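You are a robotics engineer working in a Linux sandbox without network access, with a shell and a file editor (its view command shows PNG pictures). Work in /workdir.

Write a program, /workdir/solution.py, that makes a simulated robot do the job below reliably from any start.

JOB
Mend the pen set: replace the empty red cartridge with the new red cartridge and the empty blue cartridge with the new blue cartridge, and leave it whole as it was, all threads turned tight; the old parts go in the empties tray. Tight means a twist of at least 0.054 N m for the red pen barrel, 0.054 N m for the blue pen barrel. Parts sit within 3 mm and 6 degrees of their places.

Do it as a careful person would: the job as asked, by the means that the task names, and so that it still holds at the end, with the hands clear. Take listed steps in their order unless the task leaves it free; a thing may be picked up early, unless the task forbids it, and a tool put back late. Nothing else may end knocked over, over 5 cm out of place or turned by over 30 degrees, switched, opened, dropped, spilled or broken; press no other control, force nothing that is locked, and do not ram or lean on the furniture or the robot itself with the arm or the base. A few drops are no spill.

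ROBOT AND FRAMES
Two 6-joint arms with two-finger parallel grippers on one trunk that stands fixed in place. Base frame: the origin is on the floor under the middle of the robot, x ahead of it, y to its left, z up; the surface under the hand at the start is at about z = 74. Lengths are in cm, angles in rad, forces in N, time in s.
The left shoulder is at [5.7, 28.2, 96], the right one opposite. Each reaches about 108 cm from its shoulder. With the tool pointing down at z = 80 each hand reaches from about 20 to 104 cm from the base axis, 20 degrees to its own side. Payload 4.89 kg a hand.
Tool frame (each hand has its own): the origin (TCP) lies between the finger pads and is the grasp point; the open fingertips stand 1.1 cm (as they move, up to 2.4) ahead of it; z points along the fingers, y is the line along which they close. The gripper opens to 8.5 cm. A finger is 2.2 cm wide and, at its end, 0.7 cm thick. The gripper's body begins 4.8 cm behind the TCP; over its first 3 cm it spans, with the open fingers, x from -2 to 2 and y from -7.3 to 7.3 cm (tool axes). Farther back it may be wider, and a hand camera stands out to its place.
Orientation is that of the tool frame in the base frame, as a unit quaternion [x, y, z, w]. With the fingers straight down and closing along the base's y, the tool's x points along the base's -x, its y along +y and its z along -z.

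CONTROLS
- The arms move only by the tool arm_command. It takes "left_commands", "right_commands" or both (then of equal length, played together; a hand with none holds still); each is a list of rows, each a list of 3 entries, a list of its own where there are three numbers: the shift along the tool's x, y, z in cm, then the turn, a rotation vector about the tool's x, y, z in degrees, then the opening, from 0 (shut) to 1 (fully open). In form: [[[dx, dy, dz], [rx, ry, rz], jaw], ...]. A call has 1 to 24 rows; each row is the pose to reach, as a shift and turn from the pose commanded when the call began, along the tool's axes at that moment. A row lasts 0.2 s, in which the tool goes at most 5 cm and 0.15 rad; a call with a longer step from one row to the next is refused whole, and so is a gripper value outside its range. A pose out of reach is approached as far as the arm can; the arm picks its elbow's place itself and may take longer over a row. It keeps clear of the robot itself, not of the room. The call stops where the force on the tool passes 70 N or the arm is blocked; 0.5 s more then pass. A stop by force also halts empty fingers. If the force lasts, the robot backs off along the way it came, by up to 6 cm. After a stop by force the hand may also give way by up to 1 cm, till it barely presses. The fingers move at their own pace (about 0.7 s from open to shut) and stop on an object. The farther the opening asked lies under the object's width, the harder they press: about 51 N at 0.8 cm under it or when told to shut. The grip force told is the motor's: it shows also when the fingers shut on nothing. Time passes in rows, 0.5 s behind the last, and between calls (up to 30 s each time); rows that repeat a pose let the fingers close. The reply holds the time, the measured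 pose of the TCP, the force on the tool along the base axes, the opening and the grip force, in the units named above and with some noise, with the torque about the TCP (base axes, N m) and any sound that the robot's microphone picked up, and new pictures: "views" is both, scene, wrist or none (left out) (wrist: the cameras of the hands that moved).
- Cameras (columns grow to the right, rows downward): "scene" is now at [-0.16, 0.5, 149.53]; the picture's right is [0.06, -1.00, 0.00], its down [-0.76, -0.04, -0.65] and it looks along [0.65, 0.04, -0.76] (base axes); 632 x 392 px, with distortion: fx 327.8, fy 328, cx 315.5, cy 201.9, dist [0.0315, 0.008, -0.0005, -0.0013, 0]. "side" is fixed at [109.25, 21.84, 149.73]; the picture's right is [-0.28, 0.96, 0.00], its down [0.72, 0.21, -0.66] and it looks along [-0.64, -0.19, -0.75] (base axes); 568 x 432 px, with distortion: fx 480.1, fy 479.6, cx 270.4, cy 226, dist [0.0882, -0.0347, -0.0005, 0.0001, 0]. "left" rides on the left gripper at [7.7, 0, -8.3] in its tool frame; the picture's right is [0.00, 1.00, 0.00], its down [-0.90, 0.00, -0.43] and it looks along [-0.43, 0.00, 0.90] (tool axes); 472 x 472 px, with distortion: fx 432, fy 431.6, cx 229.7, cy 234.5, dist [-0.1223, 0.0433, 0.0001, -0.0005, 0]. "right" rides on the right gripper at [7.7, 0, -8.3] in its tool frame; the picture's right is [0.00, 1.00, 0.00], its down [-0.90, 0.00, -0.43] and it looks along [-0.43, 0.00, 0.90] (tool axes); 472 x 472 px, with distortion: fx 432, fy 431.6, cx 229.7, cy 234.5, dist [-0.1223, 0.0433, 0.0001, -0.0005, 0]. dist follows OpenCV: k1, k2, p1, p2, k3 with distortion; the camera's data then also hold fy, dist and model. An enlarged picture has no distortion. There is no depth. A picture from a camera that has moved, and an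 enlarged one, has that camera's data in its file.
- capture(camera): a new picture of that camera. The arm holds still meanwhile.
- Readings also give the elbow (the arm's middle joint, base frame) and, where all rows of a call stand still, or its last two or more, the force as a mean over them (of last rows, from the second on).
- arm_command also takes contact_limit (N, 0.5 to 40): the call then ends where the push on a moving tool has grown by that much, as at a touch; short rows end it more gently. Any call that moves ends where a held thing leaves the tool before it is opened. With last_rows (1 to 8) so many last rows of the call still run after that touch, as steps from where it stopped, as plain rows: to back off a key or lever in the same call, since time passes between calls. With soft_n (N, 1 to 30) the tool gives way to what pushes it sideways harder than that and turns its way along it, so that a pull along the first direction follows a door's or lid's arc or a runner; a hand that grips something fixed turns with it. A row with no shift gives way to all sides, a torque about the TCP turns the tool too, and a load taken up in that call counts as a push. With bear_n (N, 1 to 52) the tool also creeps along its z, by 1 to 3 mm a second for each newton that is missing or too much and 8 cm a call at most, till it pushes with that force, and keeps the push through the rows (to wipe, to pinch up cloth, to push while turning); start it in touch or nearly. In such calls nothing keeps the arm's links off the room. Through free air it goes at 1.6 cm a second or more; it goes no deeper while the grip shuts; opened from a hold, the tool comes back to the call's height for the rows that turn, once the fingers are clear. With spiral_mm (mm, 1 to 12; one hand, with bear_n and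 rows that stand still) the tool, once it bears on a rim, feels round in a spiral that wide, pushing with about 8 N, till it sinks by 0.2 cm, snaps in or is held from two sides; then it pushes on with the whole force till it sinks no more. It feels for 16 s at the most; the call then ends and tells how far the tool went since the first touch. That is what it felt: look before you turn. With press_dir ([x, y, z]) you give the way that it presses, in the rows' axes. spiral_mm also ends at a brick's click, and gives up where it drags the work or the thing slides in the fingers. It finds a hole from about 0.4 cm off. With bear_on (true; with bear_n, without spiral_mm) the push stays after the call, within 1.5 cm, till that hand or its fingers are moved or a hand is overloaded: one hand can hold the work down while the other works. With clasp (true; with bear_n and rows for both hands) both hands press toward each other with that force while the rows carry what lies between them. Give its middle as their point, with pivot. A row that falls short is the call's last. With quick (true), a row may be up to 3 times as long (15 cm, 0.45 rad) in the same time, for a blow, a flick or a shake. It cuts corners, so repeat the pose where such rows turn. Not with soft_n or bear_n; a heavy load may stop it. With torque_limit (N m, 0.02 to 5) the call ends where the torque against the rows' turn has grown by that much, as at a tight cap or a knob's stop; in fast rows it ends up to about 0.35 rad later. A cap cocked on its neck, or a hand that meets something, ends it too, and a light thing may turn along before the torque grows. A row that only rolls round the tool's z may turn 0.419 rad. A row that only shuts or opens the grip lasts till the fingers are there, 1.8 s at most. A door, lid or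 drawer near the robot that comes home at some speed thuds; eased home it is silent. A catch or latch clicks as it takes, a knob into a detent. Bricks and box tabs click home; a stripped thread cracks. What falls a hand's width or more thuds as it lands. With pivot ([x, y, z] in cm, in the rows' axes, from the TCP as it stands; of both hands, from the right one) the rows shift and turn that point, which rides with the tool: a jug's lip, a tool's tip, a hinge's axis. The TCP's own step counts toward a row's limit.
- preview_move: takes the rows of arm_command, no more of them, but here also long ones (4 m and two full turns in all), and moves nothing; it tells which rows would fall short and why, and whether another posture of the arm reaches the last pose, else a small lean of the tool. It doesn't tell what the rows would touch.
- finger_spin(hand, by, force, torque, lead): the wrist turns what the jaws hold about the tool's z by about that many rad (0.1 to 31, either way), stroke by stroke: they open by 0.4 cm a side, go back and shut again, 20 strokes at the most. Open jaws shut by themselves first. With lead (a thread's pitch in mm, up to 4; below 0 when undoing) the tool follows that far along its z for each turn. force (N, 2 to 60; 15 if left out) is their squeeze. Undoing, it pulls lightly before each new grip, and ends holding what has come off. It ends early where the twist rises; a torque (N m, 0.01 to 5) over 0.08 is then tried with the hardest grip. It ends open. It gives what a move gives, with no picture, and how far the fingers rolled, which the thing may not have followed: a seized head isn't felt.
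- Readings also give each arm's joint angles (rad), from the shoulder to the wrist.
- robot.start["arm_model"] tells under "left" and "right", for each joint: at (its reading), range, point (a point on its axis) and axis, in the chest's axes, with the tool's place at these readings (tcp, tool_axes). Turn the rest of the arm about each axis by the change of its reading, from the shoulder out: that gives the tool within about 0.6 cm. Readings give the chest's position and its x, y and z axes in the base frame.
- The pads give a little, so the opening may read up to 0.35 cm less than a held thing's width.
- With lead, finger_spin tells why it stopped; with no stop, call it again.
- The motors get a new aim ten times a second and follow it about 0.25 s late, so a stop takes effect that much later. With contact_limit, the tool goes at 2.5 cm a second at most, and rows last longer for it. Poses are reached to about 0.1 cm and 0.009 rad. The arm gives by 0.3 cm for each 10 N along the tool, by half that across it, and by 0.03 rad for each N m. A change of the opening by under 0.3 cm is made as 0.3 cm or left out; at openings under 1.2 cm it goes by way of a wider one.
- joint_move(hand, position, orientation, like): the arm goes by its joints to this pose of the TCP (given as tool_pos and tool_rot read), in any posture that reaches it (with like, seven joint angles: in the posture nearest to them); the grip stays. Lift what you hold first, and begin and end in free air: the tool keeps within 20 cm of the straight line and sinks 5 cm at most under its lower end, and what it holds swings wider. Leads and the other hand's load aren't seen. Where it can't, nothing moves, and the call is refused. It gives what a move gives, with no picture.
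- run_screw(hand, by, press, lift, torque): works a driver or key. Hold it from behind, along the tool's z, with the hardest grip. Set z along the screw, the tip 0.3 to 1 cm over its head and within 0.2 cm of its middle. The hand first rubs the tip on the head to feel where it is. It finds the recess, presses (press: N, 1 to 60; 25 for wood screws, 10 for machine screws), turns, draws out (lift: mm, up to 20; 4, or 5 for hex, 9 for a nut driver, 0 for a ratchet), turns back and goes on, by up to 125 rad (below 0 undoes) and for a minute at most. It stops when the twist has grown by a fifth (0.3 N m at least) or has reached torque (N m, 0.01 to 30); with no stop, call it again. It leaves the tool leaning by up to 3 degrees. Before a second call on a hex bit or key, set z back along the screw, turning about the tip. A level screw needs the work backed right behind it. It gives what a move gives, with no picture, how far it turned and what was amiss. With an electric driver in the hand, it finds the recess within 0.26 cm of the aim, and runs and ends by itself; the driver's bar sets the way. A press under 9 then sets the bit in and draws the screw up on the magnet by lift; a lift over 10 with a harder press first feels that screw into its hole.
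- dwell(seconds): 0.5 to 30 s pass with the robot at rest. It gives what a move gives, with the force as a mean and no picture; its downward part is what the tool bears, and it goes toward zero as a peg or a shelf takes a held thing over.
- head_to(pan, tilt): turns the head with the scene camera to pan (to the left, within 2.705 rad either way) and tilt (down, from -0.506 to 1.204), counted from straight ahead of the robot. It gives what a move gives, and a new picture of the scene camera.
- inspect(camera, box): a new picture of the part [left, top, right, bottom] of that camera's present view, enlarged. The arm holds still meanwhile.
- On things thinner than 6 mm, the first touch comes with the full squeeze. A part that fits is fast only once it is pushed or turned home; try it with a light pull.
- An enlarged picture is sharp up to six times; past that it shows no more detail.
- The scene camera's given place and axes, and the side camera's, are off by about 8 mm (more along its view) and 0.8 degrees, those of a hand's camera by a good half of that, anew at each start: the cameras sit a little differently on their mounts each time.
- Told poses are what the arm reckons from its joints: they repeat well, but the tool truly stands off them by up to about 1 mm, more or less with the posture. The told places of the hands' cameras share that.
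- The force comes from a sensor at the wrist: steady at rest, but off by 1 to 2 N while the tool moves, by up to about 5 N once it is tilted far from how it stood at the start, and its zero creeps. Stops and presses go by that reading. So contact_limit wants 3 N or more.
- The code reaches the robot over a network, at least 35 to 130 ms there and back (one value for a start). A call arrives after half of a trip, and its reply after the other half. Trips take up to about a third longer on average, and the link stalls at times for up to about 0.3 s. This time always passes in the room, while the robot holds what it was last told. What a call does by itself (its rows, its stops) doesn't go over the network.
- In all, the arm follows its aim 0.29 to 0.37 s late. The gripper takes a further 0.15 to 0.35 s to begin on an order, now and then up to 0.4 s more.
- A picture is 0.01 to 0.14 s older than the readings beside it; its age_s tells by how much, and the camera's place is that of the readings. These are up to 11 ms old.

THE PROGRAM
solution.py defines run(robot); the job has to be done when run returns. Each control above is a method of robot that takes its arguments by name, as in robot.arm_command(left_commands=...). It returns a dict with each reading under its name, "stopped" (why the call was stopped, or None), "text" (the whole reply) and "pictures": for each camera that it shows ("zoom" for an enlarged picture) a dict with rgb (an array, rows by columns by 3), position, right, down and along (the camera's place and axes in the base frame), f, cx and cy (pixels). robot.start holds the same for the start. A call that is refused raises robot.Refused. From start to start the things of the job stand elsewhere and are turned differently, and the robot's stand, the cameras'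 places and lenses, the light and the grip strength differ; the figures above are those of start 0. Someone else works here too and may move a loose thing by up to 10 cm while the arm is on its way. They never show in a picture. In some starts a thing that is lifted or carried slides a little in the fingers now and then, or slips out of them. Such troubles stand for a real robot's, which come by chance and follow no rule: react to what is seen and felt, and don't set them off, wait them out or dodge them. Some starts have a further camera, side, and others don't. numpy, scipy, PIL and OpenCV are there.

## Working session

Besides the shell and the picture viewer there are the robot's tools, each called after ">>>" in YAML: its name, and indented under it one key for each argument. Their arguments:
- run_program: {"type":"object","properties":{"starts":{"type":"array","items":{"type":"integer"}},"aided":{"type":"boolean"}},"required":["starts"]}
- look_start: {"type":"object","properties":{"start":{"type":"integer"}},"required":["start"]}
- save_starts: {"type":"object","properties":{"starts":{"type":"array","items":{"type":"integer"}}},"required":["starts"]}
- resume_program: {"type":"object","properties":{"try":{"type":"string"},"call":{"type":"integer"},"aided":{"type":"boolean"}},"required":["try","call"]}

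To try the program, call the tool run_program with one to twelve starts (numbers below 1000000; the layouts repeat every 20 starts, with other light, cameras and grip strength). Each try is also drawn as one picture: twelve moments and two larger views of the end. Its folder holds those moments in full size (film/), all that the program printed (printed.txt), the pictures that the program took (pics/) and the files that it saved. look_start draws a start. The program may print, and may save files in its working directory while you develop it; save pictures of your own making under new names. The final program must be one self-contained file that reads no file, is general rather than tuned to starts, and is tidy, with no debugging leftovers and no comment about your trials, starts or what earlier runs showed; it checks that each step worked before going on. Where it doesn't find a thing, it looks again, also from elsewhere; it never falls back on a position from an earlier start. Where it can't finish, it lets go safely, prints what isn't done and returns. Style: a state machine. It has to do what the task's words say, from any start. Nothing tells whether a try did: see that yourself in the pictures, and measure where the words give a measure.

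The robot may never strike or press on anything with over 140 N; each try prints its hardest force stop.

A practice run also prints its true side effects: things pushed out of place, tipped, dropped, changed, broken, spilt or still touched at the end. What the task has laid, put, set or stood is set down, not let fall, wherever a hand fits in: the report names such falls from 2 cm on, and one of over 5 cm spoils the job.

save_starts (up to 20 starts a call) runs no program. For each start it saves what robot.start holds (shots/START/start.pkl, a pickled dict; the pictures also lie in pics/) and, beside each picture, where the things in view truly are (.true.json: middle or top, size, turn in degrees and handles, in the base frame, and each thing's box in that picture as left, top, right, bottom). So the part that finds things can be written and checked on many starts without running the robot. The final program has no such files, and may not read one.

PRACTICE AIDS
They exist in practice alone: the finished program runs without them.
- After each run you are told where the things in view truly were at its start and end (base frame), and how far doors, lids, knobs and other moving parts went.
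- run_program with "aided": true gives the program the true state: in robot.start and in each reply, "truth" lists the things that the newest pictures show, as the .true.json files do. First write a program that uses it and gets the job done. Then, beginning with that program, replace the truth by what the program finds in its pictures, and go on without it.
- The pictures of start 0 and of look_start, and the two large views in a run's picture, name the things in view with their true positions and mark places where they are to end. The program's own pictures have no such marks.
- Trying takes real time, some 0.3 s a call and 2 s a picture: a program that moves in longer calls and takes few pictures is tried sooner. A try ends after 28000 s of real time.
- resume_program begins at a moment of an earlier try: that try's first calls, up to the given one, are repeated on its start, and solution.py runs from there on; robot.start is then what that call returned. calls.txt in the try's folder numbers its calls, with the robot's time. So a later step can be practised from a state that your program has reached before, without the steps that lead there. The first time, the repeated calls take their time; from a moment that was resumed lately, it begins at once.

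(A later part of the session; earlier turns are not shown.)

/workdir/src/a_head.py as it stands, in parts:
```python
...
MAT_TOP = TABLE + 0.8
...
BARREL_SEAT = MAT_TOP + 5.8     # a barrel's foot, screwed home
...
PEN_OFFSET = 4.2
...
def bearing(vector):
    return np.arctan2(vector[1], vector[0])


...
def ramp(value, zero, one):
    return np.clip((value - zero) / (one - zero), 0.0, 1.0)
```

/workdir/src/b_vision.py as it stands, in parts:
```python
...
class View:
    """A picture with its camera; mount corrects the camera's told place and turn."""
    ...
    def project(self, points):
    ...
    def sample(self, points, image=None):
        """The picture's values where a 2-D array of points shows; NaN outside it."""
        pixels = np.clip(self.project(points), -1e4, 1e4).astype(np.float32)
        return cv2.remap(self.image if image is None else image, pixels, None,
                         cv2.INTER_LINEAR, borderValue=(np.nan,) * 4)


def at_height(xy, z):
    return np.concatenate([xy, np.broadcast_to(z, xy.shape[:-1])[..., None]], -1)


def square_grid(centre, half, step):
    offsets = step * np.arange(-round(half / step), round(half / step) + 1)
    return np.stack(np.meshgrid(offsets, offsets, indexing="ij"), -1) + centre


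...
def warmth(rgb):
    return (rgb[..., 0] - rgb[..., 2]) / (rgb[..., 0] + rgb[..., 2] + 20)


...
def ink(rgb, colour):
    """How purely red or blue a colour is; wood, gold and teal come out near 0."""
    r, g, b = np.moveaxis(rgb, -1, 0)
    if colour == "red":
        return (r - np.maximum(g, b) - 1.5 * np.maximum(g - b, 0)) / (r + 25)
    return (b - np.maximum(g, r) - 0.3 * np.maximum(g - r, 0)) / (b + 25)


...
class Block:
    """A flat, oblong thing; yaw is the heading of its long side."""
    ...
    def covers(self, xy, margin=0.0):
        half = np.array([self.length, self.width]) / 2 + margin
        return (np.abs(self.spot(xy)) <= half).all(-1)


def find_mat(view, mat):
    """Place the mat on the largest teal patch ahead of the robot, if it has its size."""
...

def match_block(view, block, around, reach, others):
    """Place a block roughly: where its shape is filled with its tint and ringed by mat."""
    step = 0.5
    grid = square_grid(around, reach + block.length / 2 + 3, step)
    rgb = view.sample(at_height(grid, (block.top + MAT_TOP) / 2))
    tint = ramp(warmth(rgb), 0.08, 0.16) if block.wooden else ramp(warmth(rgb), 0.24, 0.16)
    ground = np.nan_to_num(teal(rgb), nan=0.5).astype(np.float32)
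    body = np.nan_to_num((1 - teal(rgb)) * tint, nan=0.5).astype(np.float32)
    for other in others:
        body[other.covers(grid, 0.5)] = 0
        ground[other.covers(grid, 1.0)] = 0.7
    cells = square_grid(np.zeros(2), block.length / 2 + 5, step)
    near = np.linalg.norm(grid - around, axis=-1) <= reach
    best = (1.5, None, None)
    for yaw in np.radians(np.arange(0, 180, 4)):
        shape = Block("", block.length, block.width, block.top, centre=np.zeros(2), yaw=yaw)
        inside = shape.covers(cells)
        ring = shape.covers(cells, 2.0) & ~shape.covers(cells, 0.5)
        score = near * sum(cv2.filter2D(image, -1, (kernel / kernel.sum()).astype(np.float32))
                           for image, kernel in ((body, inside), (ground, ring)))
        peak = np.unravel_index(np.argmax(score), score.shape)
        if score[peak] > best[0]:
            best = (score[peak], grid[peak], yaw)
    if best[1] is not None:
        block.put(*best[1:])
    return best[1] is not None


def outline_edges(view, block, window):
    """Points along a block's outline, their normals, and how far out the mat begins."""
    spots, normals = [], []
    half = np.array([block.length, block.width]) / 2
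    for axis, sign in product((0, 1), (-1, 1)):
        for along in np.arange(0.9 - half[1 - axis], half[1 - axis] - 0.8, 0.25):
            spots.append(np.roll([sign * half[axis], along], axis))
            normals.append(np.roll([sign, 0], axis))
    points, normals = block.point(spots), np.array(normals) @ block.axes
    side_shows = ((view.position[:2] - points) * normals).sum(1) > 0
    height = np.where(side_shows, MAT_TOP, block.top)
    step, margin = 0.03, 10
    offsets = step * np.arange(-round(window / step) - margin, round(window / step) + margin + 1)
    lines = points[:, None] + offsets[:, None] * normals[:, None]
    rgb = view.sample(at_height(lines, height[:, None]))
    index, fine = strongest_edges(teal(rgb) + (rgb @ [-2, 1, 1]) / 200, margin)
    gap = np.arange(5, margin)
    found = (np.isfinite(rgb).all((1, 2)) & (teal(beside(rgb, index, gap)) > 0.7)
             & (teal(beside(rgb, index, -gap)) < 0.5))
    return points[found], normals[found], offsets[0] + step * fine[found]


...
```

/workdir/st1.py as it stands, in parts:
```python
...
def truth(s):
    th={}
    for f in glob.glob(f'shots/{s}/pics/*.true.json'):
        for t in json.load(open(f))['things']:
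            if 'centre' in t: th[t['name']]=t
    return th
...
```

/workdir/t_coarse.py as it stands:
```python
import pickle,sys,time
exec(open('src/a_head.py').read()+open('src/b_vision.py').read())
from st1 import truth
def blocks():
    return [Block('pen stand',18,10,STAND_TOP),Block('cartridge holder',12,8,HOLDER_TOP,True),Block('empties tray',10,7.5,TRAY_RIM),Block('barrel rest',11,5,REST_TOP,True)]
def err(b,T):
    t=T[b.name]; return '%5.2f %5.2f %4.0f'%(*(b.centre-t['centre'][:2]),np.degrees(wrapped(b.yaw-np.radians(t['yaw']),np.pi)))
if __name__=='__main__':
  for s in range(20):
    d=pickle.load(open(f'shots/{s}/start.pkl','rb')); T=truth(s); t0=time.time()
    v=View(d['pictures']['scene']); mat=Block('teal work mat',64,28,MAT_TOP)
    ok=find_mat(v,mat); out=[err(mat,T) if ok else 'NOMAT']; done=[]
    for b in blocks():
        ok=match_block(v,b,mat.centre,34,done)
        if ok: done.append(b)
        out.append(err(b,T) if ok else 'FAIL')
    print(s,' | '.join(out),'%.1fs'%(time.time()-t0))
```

```bash
cd /workdir; cat lib0.py; cat mont.py; python3 mont.py v/m.png 3 shots/{2,7,8,17,18,0}/pics/*scene.png; ls shots/2 shots/2/pics
```

```text
import numpy as np, cv2, pickle
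from scipy.spatial.transform import Rotation as Rot
from PIL import Image

def down(yaw_deg=0.0, pitch=0.0):
    return Rot.from_euler('z', yaw_deg, degrees=True) * Rot.from_euler('y', pitch, degrees=True) * Rot.from_quat([0,1,0,0])

class Arm:
    def __init__(s, robot, hand):
        s.r, s.h = robot, hand
        s.last = robot.start
        s.p = np.array(robot.start[hand+'_tool_pos'], float)
        s.R = Rot.from_quat(robot.start[hand+'_tool_rot'])
        s.jaw = min(1.0, robot.start[hand+'_grip_width']/8.5)
    def sync(s):
        s.p = np.array(s.last[s.h+'_tool_pos'], float); s.R = Rot.from_quat(s.last[s.h+'_tool_rot'])
    def go(s, p=None, R=None, jaw=None, step=3.0, hold=0, **kw):
        p = s.p if p is None else np.array(p, float)
        R = s.R if R is None else R
        jaw = s.jaw if jaw is None else jaw
        while True:
            d = s.R.inv().apply(p - s.p); rv = (s.R.inv()*R).as_rotvec()
            n = max(1, int(np.ceil(max(np.linalg.norm(d)/step, np.linalg.norm(rv)/0.14))))
            m = min(n, 24-hold)
            rows = [[list(d*(i+1)/n), list(np.degrees(rv)*(i+1)/n), jaw] for i in range(m)]
            if m == n: rows += [rows[-1]]*hold
            s.last = s.r.arm_command(**{s.h+'_commands': rows}, **kw)
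            s.p = s.p + s.R.apply(d*m/n); s.R = s.R*Rot.from_rotvec(rv*m/n); s.jaw = jaw
            if s.last['stopped']:
                s.sync(); break
            if m == n: break
        return s.last
def show(tag, r, h):
    print(tag, 't', r['t'], r[h+'_tool_pos'], r[h+'_tool_rot'], 'F', r[h+'_wrist_force'], 'T', r[h+'_wrist_torque'], 'w', r[h+'_grip_width'], r[h+'_finger_force'], 'stop', r['stopped'])
def truth(r):
    return {t['name']: t for t in r['truth'] if 'centre' in t} if isinstance(r['truth'], list) else r['truth']
import time
def tr(r, *names):
    for t in r['truth']:
        if any(n in t['name'] for n in names): print('   ', t)
def brief(r, h='left'):
    o = 'right' if h=='left' else 'left'
    return ' | '.join(l for l in r['text'].split('\n') if not l.startswith((o,'chest','head',h+'_elbow',h+'_joint')))
def mini(tag, r, h):
    extra = {k:v for k,v in r.items() if k not in ('text','pictures','truth','t','stopped') and not k.startswith(('left','right','chest','head','stopped'))}
    print(tag, 't', r['t'], r[h+'_tool_pos'], 'F', r[h+'_wrist_force'], r.get(h+'_mean force',''), 'T', r[h+'_wrist_torque'], 'w', r[h+'_grip_width'], r[h+'_finger_force'], (r['stopped'] or '')[:90], extra or '')
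def tr(r, *names):
    for t in r['truth']:
        if t['name'] in names and 'centre' in t: print('   ', t['name'], t['centre'], 'yaw', t['yaw'], 'tilt', t['tilt'], t['foot_top_z'])
import sys
from PIL import Image, ImageDraw
out, cols = sys.argv[1], int(sys.argv[2]); fs = sys.argv[3:]
ims=[Image.open(f).convert('RGB') for f in fs]
w=max(i.width for i in ims); h=max(i.height for i in ims)
W=Image.new('RGB',(w*cols,h*((len(ims)+cols-1)//cols)))
for k,i in enumerate(ims):
    d=ImageDraw.Draw(i); d.text((2,2),fs[k].split('/')[-1],fill=(255,255,0))
    W.paste(i,((k%cols)*w,(k//cols)*h))
W.save(out)
shots/2:
pics
start.pkl

shots/2/pics:
000_left.json
000_left.png
000_left.true.json
000_right.json
000_right.png
000_right.true.json
000_scene.json
000_scene.png
000_scene.true.json
000_side.json
000_side.png
000_side.true.json
```

View /workdir/v/m.png

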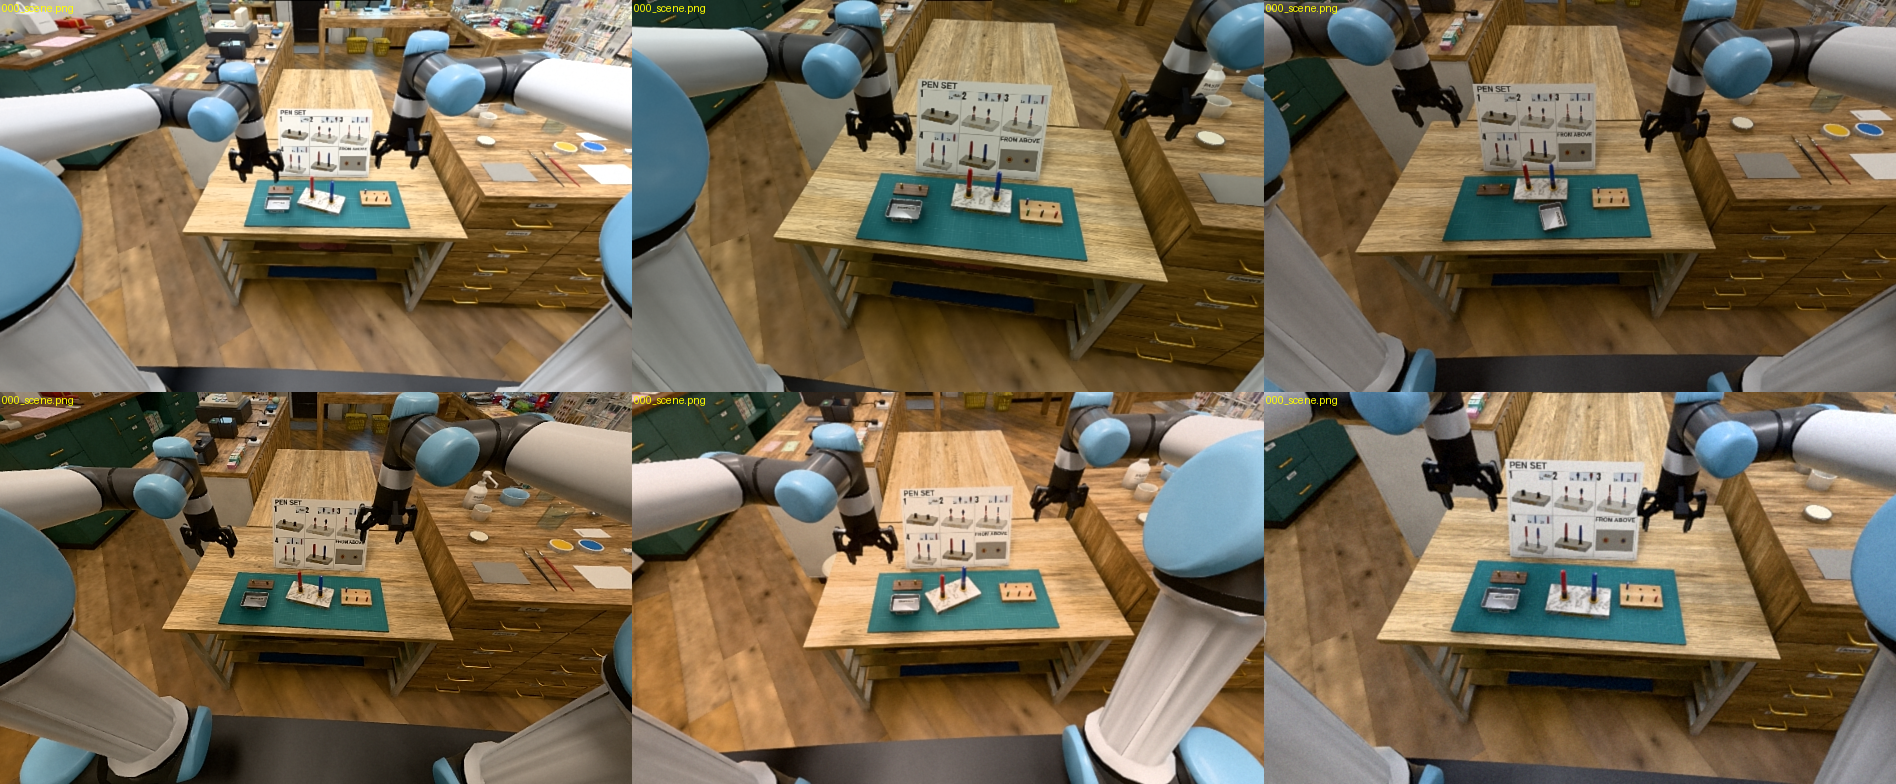

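```bash
cd /workdir; python3 - <<'E'
s=open('src/b_vision.py').read()
new='''def find_stand(view, stand, mat):
    """Place the stand roughly, by its pens; its yaw heads from the blue to the red one."""
    grid = square_grid(mat.centre, mat.length / 2, 0.5)
    grid = grid[None, mat.covers(grid, -2.5)]
    feet = []
    for colour in ("red", "blue"):
        column = np.mean([ramp(ink(np.nan_to_num(view.sample(at_height(grid, z))), colour), 0, 0.4)
                          for z in BARREL_SEAT + np.linspace(0.5, 7.0, 10)], 0)
        if column.max() < 0.4:
            return False
        feet.append(grid[column > 0.93 * column.max()].mean(0))
    if abs(np.linalg.norm(feet[0] - feet[1]) - 2 * PEN_OFFSET) > 2.5:
        return False
    stand.yaw = bearing(feet[0] - feet[1])
    return match_block(view, stand, np.mean(feet, 0), 2.0, [])


def outline_edges('''
s=s.replace('def outline_edges(',new,1)
open('src/b_vision.py','w').write(s)
s=open('t_coarse.py').read()
s=s.replace("ok=match_block(v,b,mat.centre,34,done)","ok=find_stand(v,b,mat) if b.name=='pen stand' else match_block(v,b,mat.centre,34,done)")
open('t_coarse.py','w').write(s)
E
python3 t_coarse.py; cat exp2.py | head -60
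```

```text
0 -0.18 -0.70    0 |  0.23 -0.59    1 |  0.02 -0.70   -1 |  0.52 -0.20   -1 |  0.02 -0.60    3 0.4s
1  0.99  0.45   -1 |  1.16  0.48   -1 |  0.99  0.45    2 |  1.99  0.55    2 |  1.49  0.45   -2 0.4s
2  2.85 -1.70   -1 |  2.15 -1.12    0 |  2.15 -2.20   -3 |  3.65 -1.20    1 | FAIL 0.4s
3  0.50  0.25    0 |  0.36  0.12    5 |  0.40  0.25   -2 |  1.10  0.35    3 |  0.60  0.25   -6 0.4s
4  1.07 -0.05    0 |  1.30  0.23    1 |  1.47 -0.05    0 |  1.67  0.55    0 |  1.17  0.35    0 0.4s
5 -0.96 -0.82   -0 | -1.59 -0.72    0 | -0.56 -0.82   -1 | -0.36 -0.92   -1 | -0.36 -1.22   -1 0.4s
6  0.57 -0.64    0 |  1.15 -0.33    2 |  1.27 -0.64    0 |  0.87 -0.24   -4 |  0.87 -0.44    0 0.4s
7  1.59 -0.55   -0 |  1.80 -0.57    0 |  1.79 -1.15    1 |  2.39  0.45   -3 |  1.89  0.35    1 0.4s
8  2.40  1.25   -1 | FAIL |  3.20  0.25    1 |  2.30  1.05    2 |  3.20  2.25    1 0.4s
9  1.85  1.50    2 |  1.85  1.10    0 |  3.35  1.00    4 |  1.85  1.90   -4 |  1.85  1.70    0 0.5s
10  0.52 -1.05   -0 |  1.17 -0.72   -2 |  1.02 -1.45   -1 |  1.12 -0.55   -1 |  1.12 -0.85   -1 0.4s
11 -2.65 -0.10    0 | -1.97 -0.02   -1 | -2.15  0.40    2 | -2.25 -0.10    2 | -2.75 -0.60   -2 0.4s
12 -2.01  1.67    0 | -2.24  1.45    5 | -2.01  1.67    1 | -1.01  1.27    1 | -1.51  1.07    1 0.4s
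13 -1.20  1.78   -0 | -0.70  1.68   -1 | -0.80  1.68    0 | -0.60  1.88    0 | -1.10  1.58    0 0.4s
14 -0.65 -0.75   -1 | -0.62 -0.88   -1 | -0.95 -0.75   -3 |  0.55 -0.45   -1 |  0.15 -0.85   -3 0.5s
15 -2.10  0.55    0 | -1.62  0.90    3 | -2.00  0.55    2 | -1.30  0.55   -2 | -1.80  0.65   -2 0.5s
16  0.40  0.50    0 |  1.05  0.61    1 |  0.40  0.50   -2 |  1.40  0.50    2 |  0.90  0.50   -2 0.5s
17  1.79  1.80    0 |  2.47  1.45    3 |  3.09  1.30    3 |  2.59  2.30   -1 |  2.09  1.90   -1 0.5s
18  1.43 -0.41   -0 |  1.56 -0.66   -4 |  1.13 -0.41    3 |  1.73  0.09    3 |  1.73 -0.31   -1 0.5s
19 -2.02  0.06    0 | -1.52  0.01   -2 | -1.72  0.06   -1 | -1.22  0.06   -1 | -1.72 -0.34   -1 0.4s

def run(robot):
    L=Arm(robot,'left'); R=Arm(robot,'right'); L.jaw=0; R.jaw=0
    L.go(L.p+[0,0,1],step=.5); L.go(L.p+[0,5,12]); L.go([58,35,100],down(0))
    R.go([60.9,9.25,90]); R.go([58,7,90]); R.go(R=down(0)); R.go(jaw=0.3); robot.dwell(seconds=2)
    R.go([58,7,94])
    for c,d in (((61.3,-17),(62,-13.5,88)),((65.8,-9.1),(55,-6,90))):
        R.go([c[0],c[1],94]); R.go([c[0],c[1],79.5]); R.go(jaw=0); R.go([c[0],c[1],d[2]]); R.go(d,down(0,4)); R.go(jaw=0.3); robot.dwell(seconds=2); R.go(R=down(0))
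    D=[]
    R.go(jaw=1)
    for p in ((58,7,95),(62,-13,92),(55,-6,92)):
        R.go([R.p[0],R.p[1],95]); R.go([p[0],p[1],95]); R.go(p,hold=1); r=robot.capture(camera='right'); D.append(r['pictures']['right']); D.append(robot.inspect(camera='right',box=[110,60,350,300])['pictures']['zoom'])
    R.go([55,-30,100])
    L.go([69.7,30.4,90],jaw=0.35); L.go([69.7,30.4,80.07]); L.go(jaw=0); L.go([69.7,30.4,93]); L.go([68,18,93],down(0,3)); L.go(jaw=0.4); robot.dwell(seconds=3)
    L.go([68,18,94],down(0),jaw=1,hold=1); r=robot.capture(camera='left'); D.append(r['pictures']['left']); D.append(robot.inspect(camera='left',box=[110,60,350,300])['pictures']['zoom'])
    pickle.dump(D,open('data.pkl','wb'))
```

```bash
cd /workdir; cat > t2.py <<'E'
from t_coarse import *
ims=[]
for s in range(20):
    d=pickle.load(open(f'shots/{s}/start.pkl','rb')); T=truth(s)
    view=View(d['pictures']['scene']); mat=Block('teal work mat',64,28,MAT_TOP); find_mat(view,mat)
    g0 = square_grid(mat.centre, mat.length / 2, 0.5)
    grid = g0[None, mat.covers(g0, -2.5)]
    o=[];feet=[]
    for colour in ("red", "blue"):
        column = np.mean([ramp(ink(np.nan_to_num(view.sample(at_height(grid, z))), colour), 0, 0.4) for z in BARREL_SEAT + np.linspace(0.5, 7.0, 10)], 0)
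        feet.append(grid[column > 0.93 * column.max()].mean(0))
        far=np.linalg.norm(grid-feet[-1],axis=-1)>7
        o.append('%.2f(%.2f) %s'%(column.max(),column[far].max(),(feet[-1]-T[colour+' pen barrel']['centre'][:2]).round(1)))
    print(s,o)
    if s in (2,8):
        im=d['pictures']['scene']['rgb']; c=view.project(np.r_[mat.centre,76]).astype(int)
        ims.append(cv2.resize(im[c[1]-45:c[1]+40,c[0]-110:c[0]+110],None,fx=5,fy=5,interpolation=cv2.INTER_CUBIC))
cv2.imwrite('v/m.png',np.vstack(ims)[...,::-1])
E
python3 t2.py
```

```text
0 ['1.00(0.10) [-0.7 -0.7]', '0.97(0.12) [-0.9 -0.5]']
1 ['1.00(0.11) [0.7 0.4]', '0.96(0.15) [0.7 0.5]']
2 ['1.00(0.32) [ 2.8 -1.5]', '0.84(0.22) [ 2.5 -1.7]']
3 ['0.91(0.13) [0.  0.2]', '0.78(0.19) [-0.3  0. ]']
4 ['1.00(0.23) [0.9 0.2]', '0.96(0.15) [0.8 0.1]']
5 ['0.98(0.26) [-1.  -0.8]', '0.85(0.07) [-1.2 -0.6]']
6 ['0.98(0.12) [ 0.5 -0.4]', '0.82(0.04) [ 0.7 -0.3]']
7 ['1.00(0.13) [ 2.  -0.5]', '0.94(0.17) [ 1.7 -0.7]']
8 ['0.98(0.14) [3.  1.5]', '0.95(0.15) [2.8 1.2]']
9 ['0.95(0.16) [2.2 1.6]', '0.79(0.09) [1.5 1.6]']
10 ['1.00(0.25) [ 0.2 -0.7]', '0.96(0.16) [ 0.2 -0.8]']
11 ['1.00(0.07) [-2.8 -0. ]', '0.91(0.09) [-3.1 -0. ]']
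12 ['1.00(0.18) [-2.7  1.3]', '0.85(0.18) [-2.8  1.6]']
13 ['1.00(0.09) [-1.1  1.7]', '0.96(0.08) [-1.3  1.7]']
14 ['1.00(0.13) [-0.9 -1. ]', '0.93(0.15) [-1.4 -0.7]']
15 ['0.99(0.19) [-2.8  0.3]', '0.99(0.08) [-2.5  0.4]']
16 ['0.98(0.12) [0.2 0.5]', '0.92(0.08) [-0.   0.6]']
17 ['0.96(0.14) [2.  1.5]', '0.74(0.02) [1.8 1.4]']
18 ['1.00(0.23) [ 1.1 -0.1]', '0.77(0.07) [ 1.  -0.1]']
19 ['1.00(0.17) [-1.9  0. ]', '0.95(0.15) [-2.3  0.1]']
```

View /workdir/v/m.png

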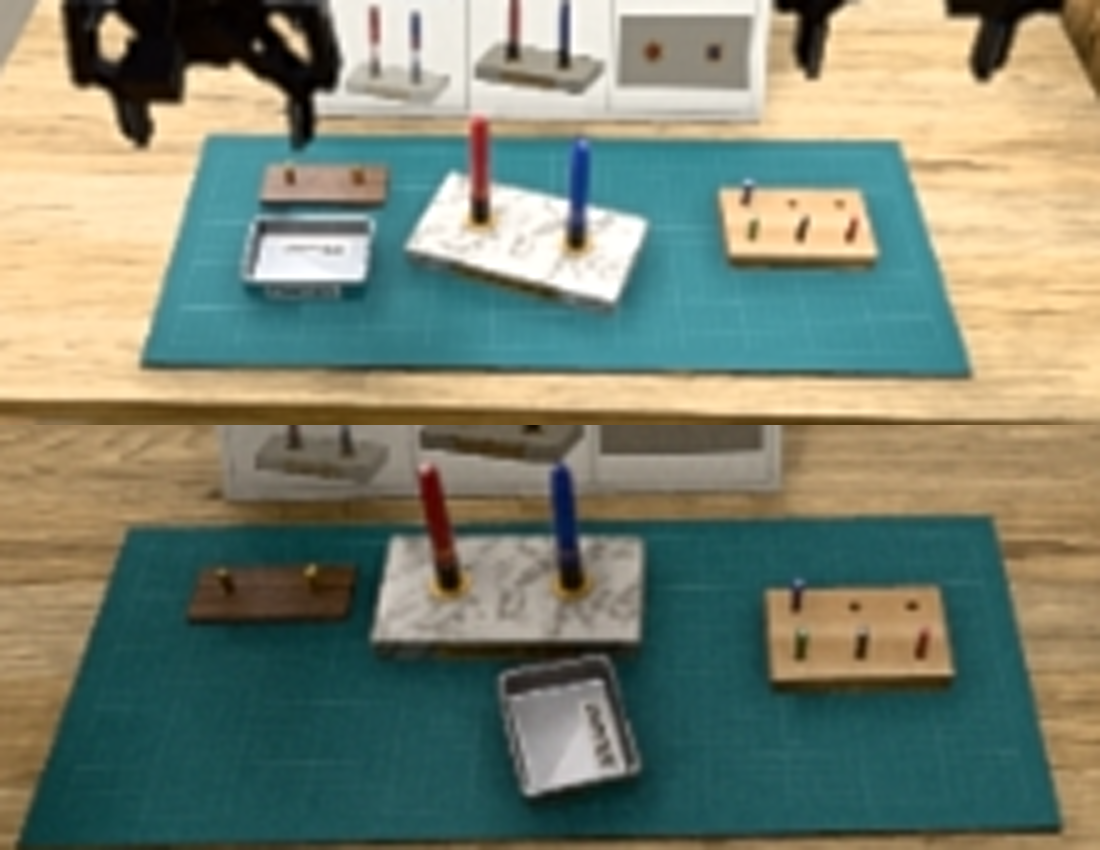

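```bash
cd /workdir; python3 - <<'E'
s=open('src/b_vision.py').read()
s=s.replace('''    stand.yaw = bearing(feet[0] - feet[1])
    return match_block(view, stand, np.mean(feet, 0), 2.0, [])
''','''    stand.centre, stand.yaw = np.mean(feet, 0), bearing(feet[0] - feet[1])
    return True
''')
s=s.replace("def match_block(view, block, around, reach, others):","def match_block(view, block, around, reach, mat, others):")
s=s.replace("ramp(warmth(rgb), 0.08, 0.16) if block.wooden","ramp(warmth(rgb), 0.03, 0.12) if block.wooden")
s=s.replace('''    for other in others:
        body[other.covers(grid, 0.5)] = 0
        ground[other.covers(grid, 1.0)] = 0.7
''','''    taken = np.any([~mat.covers(grid)] + [other.covers(grid, 0.7) for other in others], 0)
    body[taken], ground[taken] = 0.0, 0.7
''')
s=s.replace("best = (1.5, None, None)","best = (1.4, None, None)")
s=s.replace("    if best[1] is not None:\n        block.put","    block.score=best[0]\n    if best[1] is not None:\n        block.put")
open('src/b_vision.py','w').write(s)
s=open('t_coarse.py').read()
s=s.replace("match_block(v,b,mat.centre,34,done)","match_block(v,b,mat.centre,34,mat,done)").replace("out.append(err(b,T) if ok else 'FAIL')","out.append((err(b,T) if ok else 'FAIL')+' s%.2f'%getattr(b,'score',0))")
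open('t_coarse.py','w').write(s)
E
python3 t_coarse.py; sed -i '/block.score=best/d' src/b_vision.py
```

```text
0 -0.18 -0.70    0 | -0.77 -0.59   -1 s0.00 |  0.02 -0.70   -1 s1.84 |  0.52 -0.20   -1 s1.94 |  0.02 -0.60    3 s1.84 0.4s
1  0.99  0.45   -1 |  0.66  0.48    0 s0.00 |  0.99  0.45    2 s1.82 |  1.99  0.55    2 s1.91 |  1.49  0.45   -2 s1.90 0.4s
2  2.85 -1.70   -1 |  2.65 -1.62   -2 s0.00 |  2.15 -2.20   -3 s1.65 |  3.65 -1.20    1 s1.81 |  3.65 -1.30   -3 s1.63 0.4s
3  0.50  0.25    0 | -0.14  0.12   -2 s0.00 |  0.40  0.25   -2 s1.74 |  1.10  0.35    3 s1.84 |  0.60  0.25    2 s1.81 0.4s
4  1.07 -0.05    0 |  0.80  0.23   -1 s0.00 |  1.97 -0.05    0 s1.76 |  1.67  0.55    0 s1.89 |  1.17  0.35    0 s1.93 0.4s
5 -0.96 -0.82   -0 | -1.09 -0.72   -2 s0.00 | -0.56 -0.82   -1 s1.70 | -0.36 -0.92   -1 s1.86 | -0.36 -1.22   -1 s1.81 0.4s
6  0.57 -0.64    0 |  0.65 -0.33    1 s0.00 |  1.27 -0.64    0 s1.73 |  0.87 -0.24   -4 s1.86 |  0.87 -0.44    0 s1.86 0.4s
7  1.59 -0.55   -0 |  1.80 -0.57   -2 s0.00 |  1.79 -1.15    1 s1.71 |  2.39  0.45   -3 s1.89 |  1.89  0.35    1 s1.88 0.4s
8  2.40  1.25   -1 |  2.90  1.40   -1 s0.00 |  3.20  0.25    1 s1.69 |  2.80  1.05    2 s1.84 |  3.20  2.25    1 s1.89 0.4s
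9  1.85  1.50    2 |  1.85  1.60   -2 s0.00 |  1.85  1.00    0 s1.66 |  1.85  1.90   -4 s1.79 |  1.85  1.70    0 s1.75 0.4s
10  0.52 -1.05   -0 |  0.17 -0.72    0 s0.00 |  1.02 -1.45   -1 s1.81 |  1.12 -0.55   -1 s1.92 |  1.12 -0.85   -1 s1.91 0.4s
11 -2.65 -0.10    0 | -2.97 -0.02   -2 s0.00 | -2.15  0.40    2 s1.88 | -2.25 -0.10    2 s1.92 | -2.75 -0.60   -2 s1.83 0.4s
12 -2.01  1.67    0 | -2.74  1.45   -0 s0.00 | -2.01  1.67    1 s1.79 | -1.01  1.27    1 s1.91 | -1.51  1.07    1 s1.84 0.4s
13 -1.20  1.78   -0 | -1.20  1.68   -2 s0.00 | -0.80  1.68    0 s1.86 | -0.60  1.88    0 s1.90 | -1.10  1.58    0 s1.84 0.4s
14 -0.65 -0.75   -1 | -1.12 -0.88   -3 s0.00 | -0.95 -0.75   -3 s1.79 |  0.05 -0.45   -1 s1.85 |  0.15 -0.85   -3 s1.90 0.4s
15 -2.10  0.55    0 | -2.62  0.40    2 s0.00 | -2.00  0.55    2 s1.83 | -1.30  0.55   -2 s1.91 | -1.80  0.65   -6 s1.79 0.4s
16  0.40  0.50    0 |  0.05  0.61   -3 s0.00 |  0.40  0.50   -2 s1.83 |  1.40  0.50    2 s1.92 |  0.90  0.50   -2 s1.88 0.4s
17  1.79  1.80    0 |  1.97  1.45   -2 s0.00 |  3.09  1.30    3 s1.68 |  2.59  2.30   -1 s1.79 |  2.09  1.90   -1 s1.85 0.4s
18  1.43 -0.41   -0 |  1.06 -0.16    1 s0.00 |  1.13 -0.41    3 s1.63 |  1.73  0.09    3 s1.78 |  1.73 -0.31   -1 s1.75 0.4s
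19 -2.02  0.06    0 | -2.02  0.01   -3 s0.00 | -1.22  0.06   -1 s1.78 | -1.22  0.06   -1 s1.88 | -1.72 -0.34   -1 s1.84 0.4s
```

```bash
cd /workdir; ls runs/012_start0 runs/011_start0; cut -c1-230 runs/012_start0/printed.txt | head -50; echo; cut -c1-230 runs/011_start0/printed.txt | head -40; tail -5 runs/012_start0/calls.txt | cut -c1-200; python3 -c "
import pickle
d=pickle.load(open('shots/0/start.pkl','rb')); print(d.keys()); print(d['arm_model']['right'])"
```

```text
runs/011_start0:
calls.txt
film
film.png
pics
printed.txt
solution.py

runs/012_start0:
calls.txt
film
film.png
pics
printed.txt
solution.py
press t 307.1 [61.07, 9.25, 85.4] F [-0.5, 0.6, 2.9]  T [-0.06, -0.05, 0.05] w 1.49 50.7  
      q7 0.332 [3.316, -2.618]
turn t 309.2 [61.07, 9.26, 85.36] F [0.2, 0.8, 3.1]  T [-0.11, -0.02, 0.02] w 1.49 50.9  
      q7 -2.459 [0.524, -5.411]
    red pen barrel [61.0, 9.2, 84.5] yaw 93.0 tilt 0 [80.9, 88.1]
open t 310.6 [61.09, 9.27, 85.24] F [0.0, -0.6, 0.1] [0.05, -0.09, 0.95] T [0.08, 0.0, 0.03] w 2.4 0.1  
      q7 -2.461 [0.524, -5.411]
back t 314.2 [61.06, 9.28, 85.25] F [0.2, 0.0, -0.4]  T [0.0, 0.03, 0.03] w 2.4 0.0  
      q7 3.061 [6.109, 0.0]
shut t 316.7 [61.04, 9.28, 85.16] F [0.4, 0.2, -0.3] [0.04, 0.03, -0.17] T [0.02, 0.02, 0.04] w 1.51 50.9  
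      q7 3.061 [6.109, 0.0]
turn t 321.0 [61.05, 9.3, 85.06] F [0.9, -2.8, -0.4]  T [-0.07, 0.03, 0.03] w 1.51 50.6  
      q7 -2.527 [0.524, -5.585]
    red pen barrel [61.0, 9.2, 84.4] yaw 132.0 tilt 0 [80.8, 88.0]
open t 322.4 [61.08, 9.31, 85.18] F [0.5, -0.4, -0.1] [0.42, -1.01, -1.22] T [0.04, 0.06, 0.01] w 2.4 0.0  
      q7 -2.527 [0.524, -5.585]
back t 326.0 [61.06, 9.32, 85.18] F [0.4, -0.2, -0.8]  T [0.03, 0.05, 0.03] w 2.4 0.0  
      q7 3.061 [6.109, 0.0]
shut t 328.5 [61.05, 9.3, 85.09] F [-0.4, -1.4, 0.0] [-0.16, -0.82, -0.02] T [0.04, -0.04, 0.04] w 1.51 50.8  
      q7 3.061 [6.109, 0.0]
turn t 332.4 [61.03, 9.29, 84.98] F [0.9, -3.7, -0.2]  T [-0.15, 0.01, 0.04] w 1.51 50.3  
      q7 -2.527 [0.524, -5.585]
    red pen barrel [61.0, 9.2, 84.3] yaw 169.0 tilt 0 [80.7, 88.0]
open t 334.0 [61.06, 9.3, 85.08] F [0.1, -0.2, -0.2] [0.37, -1.13, -1.4] T [0.03, 0.0, 0.01] w 2.4 0.0  
      q7 -2.525 [0.524, -5.585]
back t 337.6 [61.04, 9.3, 85.08] F [0.7, -0.7, -0.2]  T [0.1, 0.09, 0.03] w 2.4 0.1  
      q7 3.061 [6.109, 0.0]
shut t 339.9 [61.03, 9.31, 84.98] F [0.2, 0.4, -0.1] [0.27, 0.31, 0.17] T [-0.05, 0.02, 0.04] w 1.57 50.1  
      q7 3.061 [6.109, 0.0]
turn t 341.4 [61.03, 9.31, 84.98] F [-0.7, 0.1, 0.2] [-0.32, 0.13, -0.16] T [0.02, -0.13, 0.03] w 1.57 51.2  
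      q7 2.714 [5.76, -0.349]
turn t 343.0 [61.04, 9.32, 84.97] F [1.0, -0.2, -0.5] [0.74, 0.05, -0.48] T [0.04, 0.1, 0.04] w 1.57 50.4  
      q7 2.367 [5.411, -0.698]
turn t 344.6 [61.06, 9.32, 84.97] F [1.0, -0.2, -0.2] [0.83, 0.01, -0.31] T [0.02, 0.07, 0.05] w 1.57 51.1  
      q7 2.016 [5.061, -1.047]
turn t 346.1 [61.07, 9.32, 84.96] F [0.0, -0.2, -0.6] [0.06, -0.16, -0.46] T [-0.01, -0.06, 0.03] w 1.57 51.1  
      q7 1.669 [4.712, -1.396]
    pen stand [60.8, 5.0, 77.3] yaw -93.0 tilt 0 [74.8, 79.8]
    red nib section [61.0, 9.2, 79.3] yaw -93.0 tilt 0 [77.2, 81.3]
    red pen barrel [61.0, 9.2, 84.3] yaw 89.0 tilt 0 [80.7, 87.9]
turn t 347.7 [61.12, 9.33, 84.94] F [0.8, 0.0, -0.2] [0.4, 0.0, -0.16] T [0.01, -0.14, 0.02] w 1.57 51.0  
      q7 1.316 [4.363, -1.745]
turn t 349.3 [61.13, 9.32, 84.93] F [-0.1, 0.2, -0.3] [0.12, 0.29, -0.11] T [-0.11, -0.21, 0.01] w 1.57 50.6  
      q7 0.965 [4.014, -2.094]
turn t 350.8 [61.13, 9.31, 84.93] F [0.4, 0.0, 0.6] [0.62, 0.17, 0.36] T [-0.09, -0.2, 0.02] w 1.57 51.1  
      q7 0.62 [3.665, -2.443]
turn t 352.4 [61.13, 9.29, 84.92] F [0.0, 0.1, 0.1] [0.78, 0.08, 0.01] T [-0.07, -0.19, 0.02] w 1.57 51.2  
      q7 0.264 [3.316, -2.793]
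    pen stand [60.8, 5.0, 77.3] yaw -93.0 tilt 0 [74.8, 79.8]
    red nib section [61.0, 9.2, 79.3] yaw -93.0 tilt 0 [77.2, 81.3]

push t 263.4 [60.99, 9.22, 84.6] F [-1.2, -0.8, 18.8] [-1.3, -0.81, 18.75] T [0.01, 0.02, 0.01] w 0.73 50.9  {'heard': 'snap'}
push t 264.8 [61.01, 9.24, 84.58] F [-3.8, -3.2, 20.7] [-3.59, -3.0, 20.67] T [-0.11, 0.12, 0.01] w 0.73 50.4  
push t 266.1 [61.0, 9.22, 84.49] F [-1.6, -0.9, 21.5] [-2.07, -1.57, 21.14] T [-0.03, 0.05, 0.01] w 0.73 50.8  
push t 267.5 [61.0, 9.22, 84.49] F [-1.3, -0.9, 21.4] [-1.44, -0.82, 21.3] T [-0.02, 0.07, 0.0] w 0.73 50.2  
push t 268.8 [61.0, 9.23, 84.49] F [-2.5, -3.6, 24.9] [-2.36, -3.36, 24.61] T [-0.08, 0.1, 0.0] w 0.73 50.4  
push t 270.2 [61.0, 9.22, 84.48] F [-2.5, -1.7, 26.6] [-2.37, -1.82, 26.59] T [-0.05, 0.08, 0.0] w 0.73 51.0  
push t 271.5 [61.01, 9.22, 84.48] F [-2.6, -1.9, 28.8] [-2.67, -1.7, 28.43] T [-0.04, 0.13, 0.0] w 0.73 51.3  
push t 272.9 [61.01, 9.23, 84.48] F [-2.9, -2.1, 30.6] [-2.98, -2.02, 30.34] T [-0.06, 0.13, 0.0] w 0.73 50.7  
push t 274.2 [61.02, 9.23, 84.45] F [-3.0, -2.3, 32.0] [-3.16, -2.17, 31.92] T [-0.05, 0.09, 0.01] w 0.73 50.4  
push t 275.6 [61.02, 9.22, 84.42] F [-3.0, -1.9, 31.8] [-3.21, -2.17, 32.12] T [-0.11, 0.09, 0.01] w 0.73 50.2  
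push t 276.9 [61.05, 9.2, 84.32] F [-2.8, -1.8, 32.3] [-2.98, -1.76, 32.39] T [-0.11, 0.06, 0.0] w 0.73 50.3  
push t 278.3 [61.08, 9.24, 84.2] F [-2.9, -1.8, 32.5] [-3.09, -1.9, 32.61] T [-0.11, 0.1, 0.01] w 0.73 50.8  
    red nib section [61.1, 9.2, 79.3] yaw -93.0 tilt 0 [77.2, 81.3]
    red cartridge [61.1, 9.2, 81.9] yaw -91.0 tilt 0 [80.0, 83.8]
back t 280.3 [61.09, 9.24, 84.2] F [0.9, 1.3, 12.9] [0.84, 1.29, 13.15] T [0.03, -0.06, 0.01] w 0.73 50.3  
open t 282.7 [61.09, 9.24, 84.21] F [0.0, 0.0, 0.6] [-0.02, 0.09, 0.81] T [-0.01, 0.01, 0.0] w 2.08 0.0  
    red nib section [61.1, 9.2, 79.3] yaw -93.0 tilt 0 [77.2, 81.3]
    red cartridge [61.1, 9.2, 82.0] yaw -92.0 tilt 0 [80.1, 83.9]
peg t 292.7 [69.75, 30.39, 80.09] F [0.4, 0.2, 0.1]  T [-0.03, 0.05, 0.03] w 3.0 0.1  
grip t 294.7 [69.74, 30.39, 80.08] F [0.3, 0.1, 0.2] [0.19, 0.17, 0.19] T [-0.01, 0.04, 0.04] w 1.49 51.0  
over t 302.1 [61.08, 9.19, 89.53] F [0.3, 0.0, 0.2]  T [0.01, 0.03, 0.02] w 1.49 51.1  
    red pen barrel [61.0, 9.1, 88.6] yaw -107.0 tilt 1 [85.0, 92.3]
down t 305.9 [61.07, 9.27, 85.39] F [0.3, 0.8, 0.8]  T [-0.07, -0.08, 0.05] w 1.49 50.3 stopped in row 16 (left hand): the force on the tool changed by as much as was asked; the  
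    red pen barrel [61.0, 9.2, 84.5] yaw -107.0 tilt 0 [80.9, 88.2]
184 397.4 s arm_command
185 398.9 s arm_command
186 401.4 s arm_command
187 401.5 s capture
188 401.5 s capture
dict_keys(['stopped', 'text', 't', 'left_tool_pos', 'left_tool_rot', 'left_wrist_force', 'left_wrist_torque', 'left_grip_width', 'left_finger_force', 'left_joint angles', 'left_elbow', 'right_tool_pos', 'right_tool_rot', 'right_wrist_force', 'right_wrist_torque', 'right_grip_width', 'right_finger_force', 'right_joint angles', 'right_elbow', 'chest position', 'chest axes', 'head pan, tilt', 'pictures', 'arm_model'])
{'at': [0.21817, 0.34627, 0.0, 1.49784, 1.84342, 1.57045, 0.21747], 'range': [[-2.96706, 2.96706], [-1.65806, 1.95477], [0.0, 0.0], [0.03491, 2.86234], [-1.15192, 4.76475], [-2.96706, 2.96706], [-3.05433, 3.05433]], 'point': [[6.0, -42.0, 0.0], [3.01, -28.53, 0.0], [3.01, -28.53, 0.0], [19.93, -38.19, 39.98], [56.78, -30.02, 29.39], [54.03, -17.62, 29.39], [63.79, -15.46, 19.38]], 'axis': [[0.0, 0.0, 1.0], [-0.2165, 0.9763, 0.0], [0.0, 0.0, 0.0], [-0.2165, 0.9763, 0.0], [0.2165, -0.9763, 0.0], [-0.9763, -0.2165, 0.0009], [-0.0009, 0.0002, -1.0]], 'slides': [False, False, False, False, False, False, False], 'tcp': [63.77, -15.45, 5.18], 'tool_axes': [[-1.0, -0.0008, 0.0009], [-0.0008, 1.0, 0.0002], [-0.0009, 0.0002, -1.0]]}
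```

```bash
cd /workdir; sed -n '/^def run/,$p' runs/012_start0/solution.py; cut -c1-200 runs/012_start0/printed.txt | tail -22;  sed -n '/^def run/,$p' runs/009_start0/solution.py | head -60
```

```text
def run(robot):
    h='left'; key="left joints allow a turn about the tool's z of"
    def log(tag,r):
        mini(tag,r,h); print('      q7',r['left_joint angles'][6], r.get(key))
    r=robot.arm_command(left_commands=[[[0,0,0.1],[0,0,0],0]]*2); log('press',r)
    try:
        r=roll(robot,h,160,0,dz=0.045, step=23, torque_limit=0.06); log('turn',r)
    except robot.Refused as e:
        print('refused',e); r=roll(robot,h,160,0, step=23, torque_limit=0.06); log('turn',r)
    r=robot.capture(camera='left'); tr(r,'red pen barrel')
    for k in range(4):
        r=jaw(robot,h,0.28); log('open',r)
        r=roll(robot,h,-320,0.28,step=23); log('back',r)
        r=robot.arm_command(left_commands=[[[0,0,0.09],[0,0,0],0.28]]); r=jaw(robot,h,0); log('shut',r)
        if k<2:
            r=roll(robot,h,320,0,step=23,torque_limit=0.06); log('turn',r)
        else:
            for i in range(16):
                r=roll(robot,h,20,0,step=10,hold=2); log('turn',r)
                if i%4==3: r=robot.capture(camera='left'); tr(r,'red pen barrel','pen stand','red nib section')
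        r=robot.capture(camera='left'); tr(r,'red pen barrel')
      q7 -0.079 [2.967, -3.142]
turn t 391.1 [61.08, 9.36, 84.88] F [0.7, 0.2, 0.1] [0.74, 0.2, 0.02] T [-0.08, 0.09, 0.4] w 1.51 50.7  
      q7 -0.421 [2.618, -3.491]
turn t 392.7 [61.08, 9.37, 84.89] F [0.8, 0.5, -0.3] [0.63, 0.33, -0.33] T [-0.06, 0.1, 0.14] w 1.51 50.8  
      q7 -0.777 [2.269, -3.84]
turn t 394.2 [61.09, 9.38, 84.91] F [0.2, 0.1, 0.1] [0.11, 0.14, -0.15] T [0.0, 0.02, 0.35] w 1.57 50.9  
      q7 -1.117 [1.92, -4.189]
    pen stand [60.8, 5.1, 77.3] yaw -93.0 tilt 0 [74.8, 79.8]
    red nib section [61.0, 9.3, 79.3] yaw -94.0 tilt 0 [77.2, 81.3]
    red pen barrel [61.0, 9.3, 84.2] yaw -107.0 tilt 0 [80.6, 87.9]
turn t 395.8 [61.08, 9.29, 84.92] F [-0.7, -0.7, -0.6] [-0.39, -0.05, -0.29] T [0.02, -0.09, 0.13] w 1.51 50.4  
      q7 -1.475 [1.571, -4.538]
turn t 397.4 [61.09, 9.31, 84.94] F [0.2, -0.1, 0.2] [0.13, -0.07, 0.03] T [0.01, -0.1, 0.3] w 1.57 51.4  
      q7 -1.82 [1.222, -4.887]
turn t 398.9 [61.09, 9.3, 84.95] F [-0.8, -0.4, -0.7] [-0.52, -0.27, -0.6] T [-0.11, -0.09, 0.27] w 1.51 50.9  
      q7 -2.173 [0.873, -5.236]
turn t 401.4 [61.11, 9.32, 84.95] F [0.5, -0.6, -0.5] [0.37, -0.5, -0.39] T [-0.01, 0.02, 0.17] w 1.57 50.6  
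      q7 -2.52 [0.524, -5.585]
    pen stand [60.8, 5.1, 77.3] yaw -93.0 tilt 0 [74.8, 79.8]
    red nib section [61.0, 9.3, 79.3] yaw -93.0 tilt 0 [77.2, 81.3]
    red pen barrel [61.1, 9.2, 84.2] yaw -107.0 tilt 0 [80.6, 87.9]
    red pen barrel [61.1, 9.2, 84.2] yaw -107.0 tilt 0 [80.6, 87.9]
def run(robot):
    L = Arm(robot,'left'); R = Arm(robot,'right'); R.R=down(0); R.jaw=0.3; L.jaw=0; L.R=down(0)
    r = R.go([60.9,9.25,95]); r = R.go(R=down(87))
    r = L.go([69.7,30.4,90]); r = L.go([69.7,30.4,83], views='wrist'); show('over', r,'left'); tr(r,'red pen')
    r = L.go([69.7,30.4,79.5], step=0.3, contact_limit=4); show('peg', r,'left'); print(brief(r))
    r = L.go(jaw=0.35, hold=1, views='wrist'); show('open', r,'left'); tr(r,'red pen','rest')
    r = L.go([69.7,30.4,92], step=2); r = L.go(jaw=0)
    S=np.array([60.7,5.0,77.15]); u=np.array([0.052,0.9986,0]); a=40
    Rh = Rot.from_euler('z',-3,degrees=True)*Rot.from_euler('x',-a,degrees=True)*down(0)
    print(Rh.apply([0,0,1]))
    tip = S+u*7.0
    p = tip - Rh.apply([0,0,2.4]) + [0,0,0.45]
    r = L.go(p+u*5+[0,0,8], Rh); show('h', r,'left')
    r = L.go(p+[0,0,0.8], step=2); show('h', r,'left')
    dn = list(Rh.inv().apply([0,0,-1]))
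    r = L.go(p-[0,0,1], step=0.2, contact_limit=4); show('touch', r,'left'); print(brief(r))
    r = robot.arm_command(left_commands=[[[0,0,0],[0,0,0],0]]*6, bear_n=25, press_dir=dn, bear_on=True); print(brief(r))
    r = R.go([60.9,9.25,84.3], step=1, views='both'); show('r', r, 'right'); show('l', r, 'left')
    r = R.go(jaw=0.0, hold=2); show('grip', r, 'right')
    r = robot.inspect(camera='scene', box=[240,130,360,230])
    r = robot.inspect(camera='side', box=[200,170,380,320])
    for i in range(14):
        r = R.go(R.p+[0,0,0.1], hold=2); show('pull', r, 'right'); print(r.get('right_mean force'), r['left_wrist_force'], r['left_tool_pos'], [(k,r[k]) for k in r if 'sound' in k or 'hear' in k])
    r = R.go(R.p+[0,0,1], step=0.5, views='wrist'); show('pull', r, 'right'); tr(r,'red','stand')
    r = robot.inspect(camera='right', box=[170,200,290,320])
    r = R.go(R.p+[0,0,2], step=0.5, views='wrist'); show('pull', r, 'right'); tr(r,'red','stand')
    r = robot.inspect(camera='right', box=[170,200,290,320])
    r = robot.inspect(camera='side', box=[240,220,320,300])
```

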